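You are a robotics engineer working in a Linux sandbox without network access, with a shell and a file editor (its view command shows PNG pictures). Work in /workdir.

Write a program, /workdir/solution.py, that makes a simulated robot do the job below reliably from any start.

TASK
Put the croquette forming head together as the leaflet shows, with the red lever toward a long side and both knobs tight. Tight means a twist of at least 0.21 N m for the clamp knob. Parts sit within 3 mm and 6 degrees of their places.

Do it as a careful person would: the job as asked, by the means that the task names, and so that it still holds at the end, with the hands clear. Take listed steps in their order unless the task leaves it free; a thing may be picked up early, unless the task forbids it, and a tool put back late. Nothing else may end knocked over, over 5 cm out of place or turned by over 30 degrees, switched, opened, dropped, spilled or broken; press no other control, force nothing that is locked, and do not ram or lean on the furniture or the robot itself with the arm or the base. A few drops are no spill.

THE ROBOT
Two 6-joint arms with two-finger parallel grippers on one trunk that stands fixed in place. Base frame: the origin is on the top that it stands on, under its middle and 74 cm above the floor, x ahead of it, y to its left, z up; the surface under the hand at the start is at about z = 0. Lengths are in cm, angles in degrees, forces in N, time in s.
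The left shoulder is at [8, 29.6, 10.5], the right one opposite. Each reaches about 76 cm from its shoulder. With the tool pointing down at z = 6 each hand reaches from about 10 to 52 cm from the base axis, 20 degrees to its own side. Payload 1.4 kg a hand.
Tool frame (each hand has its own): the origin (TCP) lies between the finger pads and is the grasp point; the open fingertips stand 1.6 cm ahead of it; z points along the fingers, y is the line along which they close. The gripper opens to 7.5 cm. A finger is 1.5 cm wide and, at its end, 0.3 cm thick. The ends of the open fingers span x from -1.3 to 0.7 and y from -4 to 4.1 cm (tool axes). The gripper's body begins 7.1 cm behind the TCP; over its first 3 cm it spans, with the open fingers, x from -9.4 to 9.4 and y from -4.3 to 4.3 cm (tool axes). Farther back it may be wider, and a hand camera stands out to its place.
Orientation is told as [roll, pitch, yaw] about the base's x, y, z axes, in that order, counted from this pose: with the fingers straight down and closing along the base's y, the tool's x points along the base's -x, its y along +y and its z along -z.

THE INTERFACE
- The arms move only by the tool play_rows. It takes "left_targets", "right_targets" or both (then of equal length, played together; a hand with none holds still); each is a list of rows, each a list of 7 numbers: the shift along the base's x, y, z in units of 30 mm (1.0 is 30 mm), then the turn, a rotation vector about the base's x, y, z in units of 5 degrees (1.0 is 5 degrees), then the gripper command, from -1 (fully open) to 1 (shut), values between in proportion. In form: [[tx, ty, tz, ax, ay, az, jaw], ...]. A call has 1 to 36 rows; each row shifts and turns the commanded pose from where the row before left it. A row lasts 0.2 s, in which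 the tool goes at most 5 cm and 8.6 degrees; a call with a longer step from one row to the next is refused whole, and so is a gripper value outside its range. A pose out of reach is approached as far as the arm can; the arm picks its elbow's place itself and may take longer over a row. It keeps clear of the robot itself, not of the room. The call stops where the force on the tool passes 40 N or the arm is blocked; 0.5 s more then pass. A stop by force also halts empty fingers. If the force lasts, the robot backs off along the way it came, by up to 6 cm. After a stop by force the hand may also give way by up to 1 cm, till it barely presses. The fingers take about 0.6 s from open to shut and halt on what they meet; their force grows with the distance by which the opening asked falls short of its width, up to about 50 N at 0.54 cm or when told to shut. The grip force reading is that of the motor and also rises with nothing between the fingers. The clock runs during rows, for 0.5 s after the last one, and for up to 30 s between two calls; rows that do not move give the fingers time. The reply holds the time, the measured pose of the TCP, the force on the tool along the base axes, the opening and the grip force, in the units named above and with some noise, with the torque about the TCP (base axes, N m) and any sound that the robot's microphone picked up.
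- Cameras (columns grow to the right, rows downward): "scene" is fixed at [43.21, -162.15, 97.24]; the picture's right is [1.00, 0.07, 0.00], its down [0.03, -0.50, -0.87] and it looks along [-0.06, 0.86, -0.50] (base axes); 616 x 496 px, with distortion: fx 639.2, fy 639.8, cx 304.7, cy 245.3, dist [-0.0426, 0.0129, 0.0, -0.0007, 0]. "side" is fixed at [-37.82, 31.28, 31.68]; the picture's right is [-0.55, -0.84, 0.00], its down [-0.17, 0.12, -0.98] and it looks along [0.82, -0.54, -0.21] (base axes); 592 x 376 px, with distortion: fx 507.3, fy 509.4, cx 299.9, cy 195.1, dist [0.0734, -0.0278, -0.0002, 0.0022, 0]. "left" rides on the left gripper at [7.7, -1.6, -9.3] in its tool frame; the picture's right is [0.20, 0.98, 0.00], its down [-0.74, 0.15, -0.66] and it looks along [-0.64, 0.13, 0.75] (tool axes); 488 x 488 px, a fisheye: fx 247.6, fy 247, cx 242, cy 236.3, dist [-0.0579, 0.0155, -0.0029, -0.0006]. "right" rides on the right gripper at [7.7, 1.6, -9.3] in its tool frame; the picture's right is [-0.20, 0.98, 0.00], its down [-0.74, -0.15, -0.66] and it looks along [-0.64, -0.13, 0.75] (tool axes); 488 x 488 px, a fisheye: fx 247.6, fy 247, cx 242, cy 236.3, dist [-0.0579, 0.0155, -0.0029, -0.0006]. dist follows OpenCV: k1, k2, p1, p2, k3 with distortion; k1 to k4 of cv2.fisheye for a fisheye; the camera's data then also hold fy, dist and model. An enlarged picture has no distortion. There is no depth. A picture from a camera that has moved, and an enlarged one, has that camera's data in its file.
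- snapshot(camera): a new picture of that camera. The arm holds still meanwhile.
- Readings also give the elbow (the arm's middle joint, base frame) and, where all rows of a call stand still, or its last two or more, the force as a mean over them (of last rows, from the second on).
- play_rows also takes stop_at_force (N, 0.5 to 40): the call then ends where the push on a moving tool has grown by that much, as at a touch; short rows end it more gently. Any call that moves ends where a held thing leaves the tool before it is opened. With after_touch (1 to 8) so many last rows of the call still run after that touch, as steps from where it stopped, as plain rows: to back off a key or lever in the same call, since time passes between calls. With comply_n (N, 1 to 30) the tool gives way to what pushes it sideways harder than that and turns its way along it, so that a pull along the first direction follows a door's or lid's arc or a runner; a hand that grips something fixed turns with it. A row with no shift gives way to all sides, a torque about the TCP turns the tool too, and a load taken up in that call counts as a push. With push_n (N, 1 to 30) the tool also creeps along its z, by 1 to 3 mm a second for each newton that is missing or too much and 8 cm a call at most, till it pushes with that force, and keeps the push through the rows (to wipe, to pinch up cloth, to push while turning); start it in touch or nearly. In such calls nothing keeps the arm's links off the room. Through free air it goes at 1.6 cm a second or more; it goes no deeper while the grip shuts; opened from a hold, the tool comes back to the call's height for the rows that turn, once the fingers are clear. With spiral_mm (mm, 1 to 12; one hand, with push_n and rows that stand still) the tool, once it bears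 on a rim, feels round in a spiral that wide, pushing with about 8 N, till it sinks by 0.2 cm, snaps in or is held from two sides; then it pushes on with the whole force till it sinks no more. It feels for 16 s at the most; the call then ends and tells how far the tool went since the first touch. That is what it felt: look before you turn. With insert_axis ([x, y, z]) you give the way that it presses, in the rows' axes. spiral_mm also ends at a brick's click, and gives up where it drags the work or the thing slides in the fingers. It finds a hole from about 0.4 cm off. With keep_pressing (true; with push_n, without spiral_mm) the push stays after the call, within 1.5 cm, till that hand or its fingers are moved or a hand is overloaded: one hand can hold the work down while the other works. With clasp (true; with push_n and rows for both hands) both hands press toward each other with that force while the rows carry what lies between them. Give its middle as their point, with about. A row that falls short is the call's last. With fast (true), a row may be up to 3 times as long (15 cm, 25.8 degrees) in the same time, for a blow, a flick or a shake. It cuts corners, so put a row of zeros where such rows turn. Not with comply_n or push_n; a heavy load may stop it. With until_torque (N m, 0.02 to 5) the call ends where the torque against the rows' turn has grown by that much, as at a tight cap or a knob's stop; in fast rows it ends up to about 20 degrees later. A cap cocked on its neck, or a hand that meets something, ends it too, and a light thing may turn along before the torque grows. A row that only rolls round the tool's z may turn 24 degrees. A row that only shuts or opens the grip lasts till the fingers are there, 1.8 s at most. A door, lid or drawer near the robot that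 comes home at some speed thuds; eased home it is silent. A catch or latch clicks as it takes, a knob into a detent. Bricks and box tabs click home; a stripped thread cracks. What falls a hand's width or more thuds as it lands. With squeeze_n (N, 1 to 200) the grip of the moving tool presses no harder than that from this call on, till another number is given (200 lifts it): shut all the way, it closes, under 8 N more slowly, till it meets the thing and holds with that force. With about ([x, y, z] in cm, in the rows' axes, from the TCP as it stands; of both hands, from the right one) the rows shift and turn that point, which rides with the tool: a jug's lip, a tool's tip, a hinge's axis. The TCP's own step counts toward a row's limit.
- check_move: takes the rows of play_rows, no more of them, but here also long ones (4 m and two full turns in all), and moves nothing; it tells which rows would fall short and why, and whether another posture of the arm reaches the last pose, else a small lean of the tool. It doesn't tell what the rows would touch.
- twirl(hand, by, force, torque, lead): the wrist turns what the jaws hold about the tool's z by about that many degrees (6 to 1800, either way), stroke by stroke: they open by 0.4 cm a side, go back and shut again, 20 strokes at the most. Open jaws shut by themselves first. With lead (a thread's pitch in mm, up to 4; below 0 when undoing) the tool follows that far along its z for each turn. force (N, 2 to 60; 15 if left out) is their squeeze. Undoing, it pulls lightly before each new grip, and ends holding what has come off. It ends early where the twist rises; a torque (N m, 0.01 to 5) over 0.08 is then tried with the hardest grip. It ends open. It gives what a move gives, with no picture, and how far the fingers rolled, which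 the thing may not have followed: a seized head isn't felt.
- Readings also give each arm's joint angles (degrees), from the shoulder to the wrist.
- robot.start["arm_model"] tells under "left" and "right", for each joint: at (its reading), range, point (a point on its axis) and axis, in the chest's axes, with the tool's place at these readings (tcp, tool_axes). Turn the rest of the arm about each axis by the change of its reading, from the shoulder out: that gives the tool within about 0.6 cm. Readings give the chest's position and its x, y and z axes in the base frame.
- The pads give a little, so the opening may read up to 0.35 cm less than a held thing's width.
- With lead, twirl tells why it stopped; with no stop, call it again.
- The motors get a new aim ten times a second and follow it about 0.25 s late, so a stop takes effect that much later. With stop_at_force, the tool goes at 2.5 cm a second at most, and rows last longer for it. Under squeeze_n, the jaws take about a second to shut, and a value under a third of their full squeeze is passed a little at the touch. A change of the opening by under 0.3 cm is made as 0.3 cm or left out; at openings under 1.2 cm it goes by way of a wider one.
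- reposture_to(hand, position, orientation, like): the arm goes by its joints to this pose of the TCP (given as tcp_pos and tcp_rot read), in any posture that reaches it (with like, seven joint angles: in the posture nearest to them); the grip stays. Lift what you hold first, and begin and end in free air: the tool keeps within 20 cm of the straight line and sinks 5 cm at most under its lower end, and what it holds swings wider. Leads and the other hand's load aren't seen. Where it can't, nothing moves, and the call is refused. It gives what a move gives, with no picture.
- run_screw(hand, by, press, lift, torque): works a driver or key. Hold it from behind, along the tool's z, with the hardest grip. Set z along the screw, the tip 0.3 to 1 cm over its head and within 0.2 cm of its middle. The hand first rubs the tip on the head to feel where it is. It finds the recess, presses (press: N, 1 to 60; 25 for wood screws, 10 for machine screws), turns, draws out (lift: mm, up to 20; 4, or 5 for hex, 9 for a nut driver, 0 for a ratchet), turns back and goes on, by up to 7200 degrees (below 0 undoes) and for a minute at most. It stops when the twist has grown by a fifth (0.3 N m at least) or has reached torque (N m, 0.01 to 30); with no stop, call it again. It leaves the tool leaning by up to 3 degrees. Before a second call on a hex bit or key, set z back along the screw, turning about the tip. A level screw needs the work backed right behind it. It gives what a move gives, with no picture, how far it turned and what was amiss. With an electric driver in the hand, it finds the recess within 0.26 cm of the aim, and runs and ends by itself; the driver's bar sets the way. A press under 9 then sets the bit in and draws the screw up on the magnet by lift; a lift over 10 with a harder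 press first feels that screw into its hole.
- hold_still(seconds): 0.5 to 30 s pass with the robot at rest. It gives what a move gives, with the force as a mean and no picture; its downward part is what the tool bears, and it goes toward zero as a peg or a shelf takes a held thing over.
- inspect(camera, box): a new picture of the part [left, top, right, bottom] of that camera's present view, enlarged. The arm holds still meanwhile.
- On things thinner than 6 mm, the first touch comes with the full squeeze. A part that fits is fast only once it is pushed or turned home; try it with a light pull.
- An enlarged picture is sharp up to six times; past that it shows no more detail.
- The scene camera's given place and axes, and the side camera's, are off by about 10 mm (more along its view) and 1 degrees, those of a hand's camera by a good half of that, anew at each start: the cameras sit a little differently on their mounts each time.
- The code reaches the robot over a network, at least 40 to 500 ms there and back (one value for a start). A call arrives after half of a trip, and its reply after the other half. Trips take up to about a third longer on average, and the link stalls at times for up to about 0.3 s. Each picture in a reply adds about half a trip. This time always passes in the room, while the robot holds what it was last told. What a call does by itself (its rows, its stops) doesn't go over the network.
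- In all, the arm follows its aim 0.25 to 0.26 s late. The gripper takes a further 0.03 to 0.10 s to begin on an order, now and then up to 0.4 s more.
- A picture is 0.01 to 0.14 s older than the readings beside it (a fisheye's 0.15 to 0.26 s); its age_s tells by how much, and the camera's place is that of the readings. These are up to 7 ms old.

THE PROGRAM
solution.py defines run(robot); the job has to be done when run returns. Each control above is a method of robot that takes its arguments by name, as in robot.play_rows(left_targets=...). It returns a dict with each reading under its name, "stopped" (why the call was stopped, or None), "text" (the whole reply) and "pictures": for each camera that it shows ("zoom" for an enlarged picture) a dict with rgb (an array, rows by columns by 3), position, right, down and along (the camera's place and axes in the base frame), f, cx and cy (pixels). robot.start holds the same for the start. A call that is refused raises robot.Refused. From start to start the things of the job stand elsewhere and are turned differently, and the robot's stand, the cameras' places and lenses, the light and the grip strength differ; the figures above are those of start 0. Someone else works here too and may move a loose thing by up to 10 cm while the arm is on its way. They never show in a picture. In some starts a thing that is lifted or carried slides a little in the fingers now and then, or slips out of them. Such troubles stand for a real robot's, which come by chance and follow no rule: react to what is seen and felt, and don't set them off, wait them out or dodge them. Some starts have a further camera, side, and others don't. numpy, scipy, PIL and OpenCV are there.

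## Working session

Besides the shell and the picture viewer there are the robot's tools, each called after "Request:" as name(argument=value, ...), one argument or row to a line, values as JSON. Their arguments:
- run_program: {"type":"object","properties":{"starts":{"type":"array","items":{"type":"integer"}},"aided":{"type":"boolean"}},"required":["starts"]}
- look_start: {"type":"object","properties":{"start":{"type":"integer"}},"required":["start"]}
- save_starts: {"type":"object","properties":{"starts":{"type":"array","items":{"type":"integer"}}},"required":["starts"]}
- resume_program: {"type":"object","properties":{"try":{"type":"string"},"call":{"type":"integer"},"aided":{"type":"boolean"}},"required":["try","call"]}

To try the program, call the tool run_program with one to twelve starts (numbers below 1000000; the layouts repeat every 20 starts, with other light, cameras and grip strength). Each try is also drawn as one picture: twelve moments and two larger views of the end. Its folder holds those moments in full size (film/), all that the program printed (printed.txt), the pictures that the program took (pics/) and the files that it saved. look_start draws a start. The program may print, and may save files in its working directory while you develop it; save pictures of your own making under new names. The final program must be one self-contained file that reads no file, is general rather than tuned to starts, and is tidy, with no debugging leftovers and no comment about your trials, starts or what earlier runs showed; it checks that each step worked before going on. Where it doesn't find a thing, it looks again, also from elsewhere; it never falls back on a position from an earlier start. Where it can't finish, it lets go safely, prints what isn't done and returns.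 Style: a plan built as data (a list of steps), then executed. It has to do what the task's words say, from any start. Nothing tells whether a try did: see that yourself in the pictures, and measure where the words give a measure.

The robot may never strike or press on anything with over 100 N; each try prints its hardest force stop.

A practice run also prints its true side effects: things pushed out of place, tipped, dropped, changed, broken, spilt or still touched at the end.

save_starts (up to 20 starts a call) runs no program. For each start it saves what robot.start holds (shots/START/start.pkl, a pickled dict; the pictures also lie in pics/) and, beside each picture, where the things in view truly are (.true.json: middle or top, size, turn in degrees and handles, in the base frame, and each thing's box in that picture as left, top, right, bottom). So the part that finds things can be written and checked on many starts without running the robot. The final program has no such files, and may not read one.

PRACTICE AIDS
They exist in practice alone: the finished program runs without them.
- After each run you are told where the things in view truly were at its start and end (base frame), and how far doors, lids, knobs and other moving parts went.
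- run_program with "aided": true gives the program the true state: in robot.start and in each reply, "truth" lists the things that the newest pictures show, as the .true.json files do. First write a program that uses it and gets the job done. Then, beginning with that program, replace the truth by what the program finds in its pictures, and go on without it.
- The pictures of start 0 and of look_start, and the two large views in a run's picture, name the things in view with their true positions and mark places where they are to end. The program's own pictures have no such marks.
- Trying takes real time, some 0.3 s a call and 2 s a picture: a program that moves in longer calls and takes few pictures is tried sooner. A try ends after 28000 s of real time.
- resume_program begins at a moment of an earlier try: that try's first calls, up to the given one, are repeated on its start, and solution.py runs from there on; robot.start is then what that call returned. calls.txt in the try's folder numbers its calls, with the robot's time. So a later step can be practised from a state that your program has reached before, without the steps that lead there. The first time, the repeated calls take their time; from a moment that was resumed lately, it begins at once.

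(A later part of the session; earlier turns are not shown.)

```bash
cd /workdir; sed -n 1500,2101p solution.py
```

```text
PLAN = [
    *(Fitting(f"jaw {k + 1} on its pin", "jaw", [flat(0, 0, 60 * k, PLATE_TOP)], "plate", JAW_TOP, bias)
      for k, bias in enumerate(JAW_BIASES)),
    Fitting("drive ring over the pegs", "ring", [flat(0, 0, yaw, JAW_LEVEL) for yaw in (0, 180)], "jaw", 1.6,
            ease=0.4),
    *(Fitting(f"{which} sleeve on its stud", "sleeve", [flat(x, 0, 0, PLATE_TOP)], "plate", STUD_TOP - PLATE_TOP)
      for which, x in STUDS),
    Fitting("bridge on the studs", "bridge", [flat(0, 0, 0, BRIDGE_LEVEL)], "plate", STUD_TOP - BRIDGE_LEVEL),
    *(step for which, x in STUDS for step in (
        Fitting(f"{which} knob on its stud", "knob", [flat(x, 0, 0, THREAD_LEVEL)], "plate", STUD_TOP - THREAD_LEVEL),
        Screwing(f"{which} knob screwed tight", flat(x, 0, 0, KNOB_LEVEL)))),
    Fitting("nozzle in the bridge", "nozzle", [flat(0, 0, 0, NOZZLE_LEVEL)], "bridge", SPIGOT),
    Fitting("filling tube in the nozzle", "tube", [flat(0, 0, 0, NOZZLE_LEVEL + NOZZLE_TOP - SHANK)], "nozzle", SHANK),
]


# ---------------------------------------------------------------- getting to know the table

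# Stations are (azimuth, radius, height, lean) about the arm's base; plate looks are (lean, sideways lean, spin).
FINGER_LOOKS = [(6.0, (15, 24, 13, -20)), (4.0, (-20, 24, 13, -15))]
NEAR_LOOKS = [(-20, 24, 13, -15), (15, 24, 13, -15), (48, 24, 13, -15), (74, 24, 13, -15),
              (68, 36, 12, 0), (42, 36, 12, 0), (15, 36, 12, 0), (-15, 36, 12, 0)]
FAR_LOOKS = [(-28, 45, 12, 10), (-8, 51, 12, 20), (8, 54, 13, 25), (22, 50, 13, 20), (46, 46, 12, 10), (70, 45, 12, 10)]
PLATE_LOOKS = [(0, 0, 0), (30, 0, 0), (10, 20, -90), (10, 20, -50),
               (10, -20, 90), (10, -20, 50), (-15, 0, 0), (15, 0, 20)]
LOOKING_OPENING = 0.6
# The support that a part needs from the pictures while there are more to take, and once there are none.
CERTAIN, LIKELY = 0.54, 0.43


class Scout:
    """Looks over the table with the empty hand and keeps the map up to date."""

    def __init__(self, arm, bench):
        self.arm, self.bench, self.rounds = arm, bench, 0

    def go(self, T, opening=LOOKING_OPENING):
        self.arm.travel(self.arm.within_reach(T), self.bench.skyline(), opening)

    def looks(self, stations):
        """Pictures from those stations that can be reached; each new round of looking shifts them a little."""
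        views, shift = [], (0, 6, -6)[self.rounds % 3]
        for azimuth, radius, height, lean in stations:
            with suppress(Unreachable, Halted):
                self.go(self.arm.station(azimuth + shift, radius, height, lean, spin=3 * shift))
                views.append(self.arm.look())
        return views

    def sight_fingers(self):
        """Where the fingers are as seen from their camera."""
        arm, fits, given = self.arm, [], inv(self.arm.given_mount)
        grid = lattice((1.2, 0.15), (1.2, 0.15), (1.2, 0.3), None, None, None)
        for opening, station in FINGER_LOOKS:
            self.go(arm.station(*station), opening)
            view = arm.look((124, 170, 364, 410))
            view.hidden, bodies = [], [(finger_outline(view.opening), np.eye(4))]
            start, _ = best_shift(view, bodies, given, grid, blur=4)
            fits.append(fit_edges(view, bodies, start, [0.6, 0.6, 0.6, 0.01, 0.01, 0.01], reach=14, prior=given))
        return [fit for fit in fits if fit.share > 0.55]

    def calibrate(self, views, fingers, plate):
        """Look at the plate from many sides to learn the arm's errors; gives the plate's pose."""
        arm, bodies, views = self.arm, [(SHAPES["plate"], np.eye(4))], list(views)
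        azimuth, _ = arm.polar(plate[:3, 3])
        for lean, side, spin in PLATE_LOOKS:
            tipped = pose(about_z(azimuth) @ turn([np.radians(side), 0, 0]), plate[:3, 3])
            with suppress(Unreachable, Halted):
                self.go(tipped @ tool_pose((0, 0, 2), 0, lean) @ pose(about_z(-spin), (0, 0, -10.5)))
                views.append(arm.look_at(apply(plate, SHAPES["plate"].points)))
        for span in (2.4, 0.6):
            sightings, grid = [], lattice((span, 0.3), (span, 0.3), None, None, None, (span / 25, 0.03))
            for view in views:
                X, _ = best_shift(view, bodies, inv(arm.place_camera(view).T) @ plate, grid, blur=4)
                rough = fit_edges(view, bodies, X, UNCALIBRATED, reach=16)
                fit = fit_edges(view, bodies, rough.X, UNCALIBRATED, reach=6)
                if fit.share > 0.48 and fit.count >= 500:
                    sightings.append((view.joints, fit))
            if len(sightings) < 4:
                raise Trouble("the base plate could not be measured")
            plate = arm.calibrate(sightings, fingers, plate)
        return plate

    def survey(self):
        """Calibrate the arm and draw the first map."""
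        arm, bench = self.arm, self.bench
        try:
            fingers = self.sight_fingers()
            views = self.looks(NEAR_LOOKS)
            plate = spot_plate(views)
            if plate is None:
                raise Trouble("the base plate was not found")
            bench.add("plate", self.calibrate(views, fingers, plate))
            views = [arm.place_camera(view) for view in views]
            bench.fixtures.append((SHAPES["leaflet"], find_leaflet(views, arm.chain.base)))
            bench.detect(views + self.looks(FAR_LOOKS), LIKELY, fallen_too=False)
        finally:
            self.rounds += 1

    def search(self, point):
        """Look the table over around a point, and farther off for as long as parts are missing."""
        arm, bench = self.arm, self.bench
        azimuth, radius = arm.polar(point)
        radius = np.clip(radius, 20, 52)
        lean = np.interp(radius, (20, 36, 52), (-15, 0, 25))
        near = [(azimuth + np.degrees(side / radius), min(radius + out, 54), 11, lean)
                for side, out in ((0, 4), (9, -3), (-9, -3))]
        self.rounds += 1
        seen = []
        for stations in (near, NEAR_LOOKS[:4], NEAR_LOOKS[4:], FAR_LOOKS):
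            views = self.looks(stations)
            bench.review(views)
            seen += views
            bench.detect(seen, LIKELY if stations is FAR_LOOKS else CERTAIN, fallen_too=True)
            if not bench.missing():
                return

    def find_plate_again(self):
        """Look for the plate around its last place, and farther off if it is not there."""
        bench = self.bench
        azimuth, radius = self.arm.polar(bench.plate.middle())
        for stations in ([(azimuth + side, radius - 2, 13, 5) for side in (-10, 10)], NEAR_LOOKS):
            T = spot_plate(self.looks(stations), [bench.plate.T], [(p.shape, p.seat) for p in bench.fitted()])
            if T is not None:
                reversed_ends = abs(wrap(yaw_of(T) - yaw_of(bench.plate.T))) > 90
                bench.put_plate(T @ flat(0, 0, 180 * reversed_ends))
                return
        raise Trouble("the base plate was not found")


# ---------------------------------------------------------------- picking up and setting down

IN_HAND = np.array([0.15, 0.05, 0.15, 0.012, 0.025, 0.04])
UPSIDE_DOWN_HANDICAP = 0.1
BACK_OFF = pose(p=(0, 0, -2.5))
SIDESTEPS = [np.r_[polar(r, a), 0.7] for r in (0, 0.7, 1.4, 2.0) for a in range(0, 360, 30)]


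def likely_holds(hold, point):
    """The hold once the fingers have centred the part's point: with its sides pressed flat to the pads, or not."""
    squaring = np.arcsin(hold[1, 2]) * unit(cross((0, 1, 0), hold[:3, 2]))
    return [pose(R, apply(hold, point) * (1, 0, 1) - R @ point) for R in (turn(squaring) @ hold[:3, :3], hold[:3, :3])]


class Hand:
    """The gripper with the part that it holds by a grip; hold is that part's pose in the tool's frame."""

    def __init__(self, arm, bench):
        self.arm, self.bench = arm, bench
        self.part, self.grip, self.hold, self.doubt, self.share = None, None, None, None, 0.0

    def reach(self, T, opening):
        self.arm.travel(self.arm.within_reach(T), self.bench.skyline(), opening)

    def carry(self, T):
        self.doubt = np.diag(IN_HAND ** 2)
        load = apply(self.hold, self.part.shape.points[::3])
        self.arm.travel(self.arm.within_reach(T), self.bench.skyline(self.part), 0.0, load)

    def has(self, grip):
        """Whether the fingers stand as far apart as they do in that grip."""
        return -0.5 < self.arm.opening() - grip.width < 0.3

    def sight_loose(self, part, first=False):
        """Look at a loose part from close by and note where it lies, unless it is hidden from there."""
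        if screened(self.arm, self.bench.relief(part), self.arm.tool(), part) > 0.6:
            return
        view, before = self.arm.look_at(part.points()), part.T
        poses = [before, overturned(part.kind, before)] if first and part.kind in TWO_ENDED else [before]
        fits = [seek_part(view, part.kind, T, self.bench.bodies(part), 2.0 if first else 1.0) for T in poses]
        fit = max(fits, key=lambda fit: fit.share + UPSIDE_DOWN_HANDICAP * (fit.X[2, 2] < -0.5))
        if fit.share < 0.45:
            raise Trouble(f"the {part.kind} is not where it was")
        part.T = fit.X
        if before[:3, 2] @ part.T[:3, 2] < 0:
            raise Overturned(f"the {part.kind} is the other way round")

    def look_at_held(self):
        return self.arm.look_at(apply(self.arm.tool() @ self.hold, self.part.shape.points), least=100)

    def slid_hold(self, view, others):
        """Of the ways in which the part can have slid or swung in the fingers, the one that the picture shows."""
        pad = pose(p=GRIP_POINT - (0, 0, 0.7))
        swings = [pad @ pose(turn(np.radians([0, pitch, spin]))) @ inv(pad) @ self.hold
                  for pitch in range(-24, 25, 4) for spin in (range(-18, 19, 6) if self.part.kind == "jaw" else [0])]
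        grid, eye = lattice((1.0, 0.125), None, (1.25, 0.125), None, None, None), inv(self.arm.mount)
        found = [(best_shift(view, [(self.part.shape, hold)], eye, grid, others, blur=4), hold) for hold in swings]
        (X, _), hold = max(found, key=lambda f: f[0][1])
        return self.arm.mount @ X @ hold

    def sight_held(self, view):
        """Note how the part sits in the hand."""
        part, eye, hold = self.part, inv(self.arm.mount), self.hold
        others = [(shape, inv(view.T) @ B) for shape, B in self.bench.bodies(part)]
        behind = Edges(view, others, np.eye(4), most=2000).seen(np.eye(4))
        fit = fit_edges(view, [(part.shape, hold)], eye, self.doubt, others, reach=12, rivals=behind)
        if fit.share < self.share - 0.08:
            slid = self.slid_hold(view, others)
            second = fit_edges(view, [(part.shape, slid)], eye, 2 * IN_HAND, others, reach=12, rivals=behind)
            if second.share > fit.share + 0.05:
                fit, hold, self.doubt = second, slid, np.diag(IN_HAND ** 2)
        if fit.share < 0.4 or not self.has(self.grip):
            raise Trouble(f"the {part.kind} is not in the hand as it should be")
        self.hold, self.share = self.arm.mount @ fit.X @ hold, fit.share
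        self.doubt = np.linalg.inv(np.linalg.inv(self.doubt) + fit.info) + np.diag((IN_HAND / 4) ** 2)
        part.T = view.tool @ self.hold

    def close_on(self, grasp, wary):
        """Steer the open fingers onto the part by sight and shut them; when wary, check its neighbours first."""
        arm, part, grip = self.arm, grasp.part, grasp.grip
        self.reach(arm.above(part.T @ grasp.hand, 3.0) @ BACK_OFF, grip.width + PICK_GAP)
        if wary and self.bench.review([arm.look()]):
            raise Trouble("something has been moved")
        self.sight_loose(part, first=True)
        for _ in range(4):
            arm.settle(arm.above(part.T @ grasp.hand, grip.rise), 0.6)
            self.sight_loose(part)
            if np.linalg.norm(gap(arm.above(part.T @ grasp.hand, grip.rise), arm.tool())[:3] * [1, 0.6, 0.4]) < 0.18:
                break
        T, tipped = part.T @ grasp.hand, abs(arm.tool()[2, 1])
        if tipped > 0.15:  # the lower finger rises as the hand closes, which makes room to go deeper
            arm.lower(T)
            arm.grip(grip.width + 0.6)
        if arm.lower(raised(T, -tipped)) < 0.5 + tipped:
            arm.grip(0.0)
        if arm.asked or not self.has(grip):
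            self.bench.bad_grasps.append(T)
            arm.grip(grip.width + PICK_GAP)
            arm.lift(grip.rise + 1.0)
            raise Trouble(f"the fingers missed the {part.kind}")

    def lift_clear(self, rise):
        """Raise the held part over its neighbours; on the table it first draws away so as not to catch on one."""
        arm, relief = self.arm, self.bench.relief(self.part)
        points = apply(arm.tool() @ self.hold, self.part.shape.points)
        if points[:, 2].min() < 1.0:
            both = np.vstack([points, apply(arm.tool(), hand_points(round(arm.opening(), 1)))])
            step = max(SIDESTEPS, key=lambda s: sum(relief.clearance(both + s, r) > 0 for r in (0.25, 0.75, 1.25)))
            if step[:2].any():
                arm.move(arm.within_reach(pose(p=step) @ arm.goal()), 0.4)
                points += step
        arm.lift(max(rise, 1.0 - relief.clearance(points, 1.0)))

    def pick(self, grasp, wary):
        arm, part = self.arm, grasp.part
        try:
            self.close_on(grasp, wary)
        except Trouble as trouble:
            if isinstance(trouble, (Unreachable, Halted)):
                self.bench.bad_grasps.append(part.T @ grasp.hand)
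            if not isinstance(trouble, (Unreachable, Overturned)):
                self.bench.forget(part)
            raise
        holds = likely_holds(inv(arm.tool()) @ part.T, apply(grasp.hand, GRIP_POINT))
        self.part, self.grip, self.hold = part, grasp.grip, holds[0]
        self.doubt, self.share = np.diag(IN_HAND ** 2), 0.65
        self.lift_clear(grasp.grip.rise)
        arm.move(arm.within_reach(arm.goal() @ BACK_OFF))
        view = self.look_at_held()
        shares = [fit_edges(view, [(part.shape, hold)], inv(arm.mount), IN_HAND, reach=12).share for hold in holds]
        self.hold = holds[int(np.argmax(shares))]
        self.sight_held(view)

    def let_go(self):
        self.arm.grip(self.grip.width + RELEASE_GAP)
        self.part = None
        self.arm.lift(self.grip.rise + 0.5)

    def set_down(self, target):
        """Stand the held part on the table."""
        arm, part = self.arm, self.part
        self.carry(raised(target @ inv(self.hold), 2.0) @ BACK_OFF)
        with suppress(Trouble):
            self.sight_held(self.look_at_held())
        T = target @ inv(self.hold)
        arm.settle(raised(T, 1.0), 0.6)
        arm.touch_down(2.8)
        part.T = laid_flat(part.kind, target)
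        self.let_go()

    def free(self):
        """Get the hand empty: put aside what it holds, or note that the part has slipped out."""
        arm, part = self.arm, self.part
        if part is None:
            return
        arm.grip(0.0, squeeze_n=200)
        if arm.opening() < 0.4:
            self.part = None
            self.bench.forget(part)
            return
        self.lift_clear(0.5)
        relief, opening = self.bench.relief(part), self.grip.width + RELEASE_GAP
        for tilt in tilts_of(part.kind):
            spots = [T @ flat(0, 0, twin) for T in free_spots(arm, self.bench, part, tilt) for twin in self.grip.twins]
            costs = [awkwardness(arm, relief, T @ inv(self.hold), opening, 2.0) for T in spots]
            if np.isfinite(costs).any():
                return self.set_down(spots[int(np.argmin(costs))])
        raise Trouble(f"there is no room to put the {part.kind} down")


# ---------------------------------------------------------------- fitting parts

HOVER = 0.4
PROBES = [(0, 0, 0), (0, 0, 0), *((*polar(0.08, a), 0) for a in (0, 180, 90, 270)),
          *((*polar(0.15, a), 0) for a in (45, 225, 135, 315))]
MATING = {"jaw": [PIN, (*JAW_TIP, 0)], "ring": [(3.1, 0, 0), (-3.1, 0, 0)], "bridge": [(STUD_X, 0, 0), (-STUD_X, 0, 0)]}
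SLACK = {"jaw": 1.0, "ring": 1.6, "bridge": 1.0, "sleeve": 1.2, "knob": 0.8, "nozzle": 0.7, "tube": 1.0}


def misalignment(kind, miss):
    """How far the part's holes and edges are off sideways, measured against the play that they have."""
    points = np.array(MATING.get(kind, [(0, 0, 0)]), float)
    return np.hypot(*(miss[:3] + np.cross(miss[3:], points))[:, :2].T).max() / SLACK[kind]


def look_at_seat(arm, bench, part):
    plate = bench.plate.points()
    near = np.linalg.norm(plate[:, :2] - part.middle()[:2], axis=1) < 8.5
    return arm.look_at(np.vstack([part.points(), plate[near]]))


class Fitter:
    """Carries out the Fitting steps."""

    def __init__(self, hand):
        self.hand, self.arm, self.bench = hand, hand.arm, hand.bench

    def fetch(self, step, wary):
        """Take up a part for the step, by way of a nearer spot if need be; gives its seat."""
        arm, bench = self.arm, self.bench
        parts = [p for p in bench.loose(step.kind) if p.points()[:, 2].min() > 1.0] or bench.loose(step.kind)
        if not parts:
            raise Trouble(f"no {step.kind} was found")
        for _ in range(5):
            targets = [bench.plate.T @ seat for seat in step.seats]
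            grasp, direct = choose_grasp(arm, bench, parts, targets, step.depth + 1.2)
            if grasp is NO_GRASP:
                break
            self.hand.pick(grasp, wary)
            if direct:
                return inv(bench.plate.T) @ grasp.target
            self.hand.set_down(grasp.target)
        for part in parts:
            bench.forget(part)
        bench.bad_grasps.clear()
        raise Trouble(f"the hand cannot get at the {step.kind}")

    def line_up(self, step, seat):
        """Bring the held part to rest just over the seat; gives the seat's pose as last seen."""
        arm, hand, part, lift = self.arm, self.hand, self.hand.part, pose(p=(step.depth + HOVER) * UP)
        target = self.bench.plate.T @ seat
        for look in range(7):
            if look:
                arm.settle(target @ lift @ inv(hand.hold), 0.6)
            part.T = arm.tool() @ hand.hold
            view = look_at_seat(arm, self.bench, part)
            hand.sight_held(view)
            target = self.bench.sight_guides(view, step.onto) @ seat
            if arm.margin(target @ inv(hand.hold)) < 0 or self.bench.relief(part).clearance(
                    apply(target @ inv(hand.hold), hand_points(round(arm.opening(), 1))), 0.0) < -0.5:
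                raise Trouble(f"the {part.kind} has slid too far in the fingers")
            miss = gap(target @ lift, part.T)
            if part.kind not in PERIODS:
                target, miss[5] = target @ flat(0, 0, np.degrees(miss[5])), 0
            if look and misalignment(part.kind, miss) < 0.07 + 0.01 * look and abs(miss[2]) < 0.3:
                break
        return target

    def level(self, target):
        """How high the held part is over the target."""
        return gap(target, self.arm.tool() @ self.hand.hold)[2]

    def enter(self, step, seat):
        """Get the held part started on its guides, trying a little to each side if it lands on them."""
        arm = self.arm
        over = max(step.depth + HOVER, STUD_TOP - seat[2, 3]) + 1.0
        self.hand.carry(raised(self.bench.plate.T @ seat, over) @ inv(self.hand.hold))
        for aside in PROBES:
            target = self.line_up(step, seat @ pose(p=np.add(step.bias, aside)))
            above, wanted = arm.goal(), step.depth - (0.95 if step.kind == "jaw" else 0.7)
            arm.move(raised(above, wanted - self.level(target), target[:3, 2]), 0.4)
            if self.level(target) < wanted + 0.35:
                return target
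            arm.move(raised(above, 0.8))
        raise Trouble(f"the {step.kind} does not go on")

    def insert(self, target):
        """Take the part down to its seat, shaking it loose where it catches; tells whether it got there."""
        arm, level, catches = self.arm, self.level(target), 0
        bottom = raised(arm.goal(), -level, target[:3, 2])
        while catches < 4:
            wanted = max(level - 2.0, -0.25 - 0.15 * catches)
            arm.move(raised(bottom, wanted, target[:3, 2]), 0.4)
            level = self.level(target)
            if level > wanted + 0.5:
                catches += 1
                arm.play_joints(arm.shake(raised(bottom, max(wanted, level - 0.9), target[:3, 2])))
                level = self.level(target)
            if level < 0.25 + 0.07 * catches:
                return True
        return False

    def draw_off(self, step, target):
        """Take a part that has jammed back off its guides."""
        self.arm.move(raised(self.arm.tool(), step.depth + HOVER + 1.0 - self.level(target), target[:3, 2]), 0.4)
        self.hand.sight_held(self.hand.look_at_held())

    def check_seat(self, step, part, seat):
        """See where the part has ended up; it counts as fitted only if that is its seat."""
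        bench, spread, swing = self.bench, [0.2, 0.2, 0.3, 0.04, 0.04, 0.05], 0.06 * (part.kind in PERIODS)
        part.T = bench.plate.T @ seat
        view = look_at_seat(self.arm, bench, part)
        bodies, middle = about_middle(part.kind, bench.sight_assembly(view) @ seat)
        fit = seek(view, bodies, middle, spread, bench.bodies(part), 0.3, swing)
        if fit.share < 0.55:
            fits = [seek(view, bodies, raised(middle, level), spread, bench.bodies(part), 1.0, 4 * swing)
                    for level in np.arange(0, step.depth + 0.3, 0.35)]
            fit = max([fit] + [f for f in fits if f.share > fit.share + 0.08], key=lambda f: f.share)
        shift, sight_line = fit.X[:3, 3] - middle[:3, 3], unit(middle[:3, 3] - view.T[:3, 3])
        shift -= 0.5 * (shift @ sight_line) * sight_line
        if fit.share < 0.4:
            bench.forget(part)
            raise Trouble(f"the {part.kind} is not at its place")
        if np.linalg.norm(shift) > 0.28 or np.linalg.norm(gap(middle, fit.X)[3:]) > np.radians(5):
            part.T = fit.X @ bodies[0][1]
            raise Trouble(f"the {part.kind} does not sit right")
        part.seat = seat

    def fit(self, step, wary):
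        seat = self.fetch(step, wary)
        part = self.hand.part
        for last_try in (False, False, True):
            target = self.enter(step, seat)
            if self.insert(raised(target, step.ease)) or last_try:
                break
            self.draw_off(step, target)
        self.hand.let_go()
        self.check_seat(step, part, seat)
        return part


# ---------------------------------------------------------------- screwing the knobs down

# Torques (N m) beyond what the hand feels when it turns a free knob.
SNUG, TIGHT, TIGHT_ENOUGH = 0.11, 0.39, 0.28
RUNNING_SQUEEZE, FULL_SQUEEZE = 20, 200
MOST_TURNS = 10


class Screwer:
    """Carries out the Screwing steps."""

    def __init__(self, hand):
        self.hand, self.arm, self.bench = hand, hand.arm, hand.bench

    def sight_knob(self, knob, seat):
        """Look at a knob on its stud; gives its height above the seat."""
        bench = self.bench
        view = look_at_seat(self.arm, bench, knob)
        target = bench.sight_assembly(view, knob) @ seat
        expected = raised(target, knob.seat[2, 3] - seat[2, 3])
        spread = [0.05, 0.05, 0.3, 0.02, 0.02, 0.1]
        fit = seek(view, [(knob.shape, np.eye(4))], expected, spread, bench.bodies(knob), 0.1, 0)
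        if fit.share < 0.4:
            bench.forget(knob)
            raise Trouble("the knob is not on its stud")
        height = gap(target, fit.X)[2]
        knob.seat, knob.T = raised(seat, max(height, 0)), fit.X
        return height

    def take(self, knob, seat, hand, squeeze):
        """Shut the fingers on the knob; gives the pose of its foot."""
        arm = self.arm
        for _ in range(3):
            arm.settle(pose(p=knob.T[:3, 3]) @ hand, 0.3)
            self.sight_knob(knob, seat)
            foot = pose(p=knob.T[:3, 3])
            if np.linalg.norm(gap(foot @ hand, arm.tool())[:3] * [1, 0.6, 0.6]) < 0.22:
                break
        arm.grip(0.0, squeeze_n=squeeze)
        if not self.hand.has(GRIPS["knob"]):
            raise Trouble("the fingers missed the knob")
        return foot

    def run_down(self, foot, stroke):
        """Turn the knob through one stroke; gives the torque at its end, or infinity if that rose on the way."""
        try:
            self.arm.play(paced([self.arm.goal()] + [foot @ hand for hand in stroke[1:]], 3.0), until_torque=0.12)
        except Halted:
            return np.inf
        return self.arm.twist()

    def tighten(self, foot, stroke, idle):
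        """Turn the knob a few degrees at a time; tells whether it took the full torque."""
        torques = [0.0] * 4
        for turned in range(3, STROKE_STEP * (len(stroke) - 1) + 1, 3):
            self.arm.play([foot @ flat(0, 0, -turned) @ stroke[0]] * 2)
            torques.append(self.arm.twist() - idle)
            if np.mean(torques[-2:]) > TIGHT:
                return True
        return np.mean(torques[-5:]) > TIGHT_ENOUGH

    def swing_to(self, foot, stroke, start):
        """Take the open fingers round the knob to that pose of the stroke."""
        arm = self.arm
        now = int(np.argmin([np.linalg.norm(gap(foot @ hand, arm.tool())[3:]) for hand in stroke]))
        way = stroke[start:now][::-1] if start < now else stroke[min(now + 1, start):start + 1]
        arm.play(paced([arm.goal()] + [raised(foot @ hand, 0.3) for hand in way], 3.0))

    def screw(self, step):
        arm, rise = self.arm, GRIPS["knob"].rise
        knobs = [part for part in self.bench.fitted() if part.kind == "knob"]
        knob = min(knobs, key=lambda part: np.linalg.norm(gap(part.seat, step.seat)[:3]))
        stroke = best_stroke(arm, self.bench, knob)
        middle, idling, snug = max(0, len(stroke) // 2 - 3), [], False
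        self.hand.reach(raised(pose(p=knob.T[:3, 3]) @ stroke[0], rise), KNOB_OPENING)
        for _ in range(MOST_TURNS * 360 // (STROKE_STEP * (len(stroke) - 1))):
            idle, tight = np.median(idling or [0.05]), False
            try:
                if snug:
                    foot = self.take(knob, step.seat, stroke[middle], FULL_SQUEEZE)
                    snug, tight = False, self.tighten(foot, stroke[middle:middle + 7], idle)
                else:
                    foot = self.take(knob, step.seat, stroke[0], RUNNING_SQUEEZE)
                    idling.append(self.run_down(foot, stroke))
                    snug = idling[-1] > idle + SNUG
                    idling = [torque for torque in idling if torque < 0.3]
            finally:
                arm.grip(KNOB_OPENING, squeeze_n=FULL_SQUEEZE)
            if tight:
                arm.lift(rise + 0.5)
                if self.sight_knob(knob, step.seat) > 0.5:
                    raise Trouble("the knob is stiff but not down")
                return knob
            self.swing_to(foot, stroke, middle if snug else 0)
        raise Trouble("the knob does not get tight")


# ---------------------------------------------------------------- working through the plan

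ATTEMPTS = 7


class Job:
    def __init__(self, robot):
        self.arm = Arm(robot)
        self.bench = Bench(self.arm.chain.base)
        self.scout, self.hand = Scout(self.arm, self.bench), Hand(self.arm, self.bench)
        self.fitter, self.screwer = Fitter(self.hand), Screwer(self.hand)
        self.done = {}

    def pending(self):
        """The steps that are not done, or whose part is no longer in place."""
        return [step for step in PLAN if self.done.get(step.name) not in self.bench.fitted()]

    def take_stock(self, step, troubled):
        """Make sure that the hand is empty and the map is good enough for the step."""
        where = self.arm.tool()[:3, 3]
        self.hand.free()
        if not self.bench.parts:
            self.scout.survey()
        elif troubled:
            self.scout.find_plate_again()
            self.scout.search(where)
        if isinstance(step, Fitting) and not self.bench.loose(step.kind):
            self.scout.search(self.bench.plate.middle())

    def work(self):
        failures, troubled = Counter(), False
        while self.pending():
            step = self.pending()[0]
            try:
                self.take_stock(step, troubled)
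                if isinstance(step, Fitting):
                    self.done[step.name] = self.fitter.fit(step, wary=not troubled)
                else:
                    self.done[step.name] = self.screwer.screw(step)
                troubled = False
            except Trouble as trouble:
                print(f"{step.name}: {trouble}")
                failures[step.name] += 1
                troubled = True
                if failures[step.name] == ATTEMPTS:
                    return

    def withdraw(self):
        """End with the hand empty and away from the work."""
        for _ in range(3):
            with suppress(Trouble):
                self.hand.free()
                self.scout.go(self.arm.station(-20, 22, 16))
                return


def run(robot):
    park_left_arm(robot)
    job = Job(robot)
    try:
        job.work()
    finally:
        job.withdraw()
    left = [step.name for step in job.pending()]
    print("Not done: " + "; ".join(left) if left else "The forming head is put together.")
```

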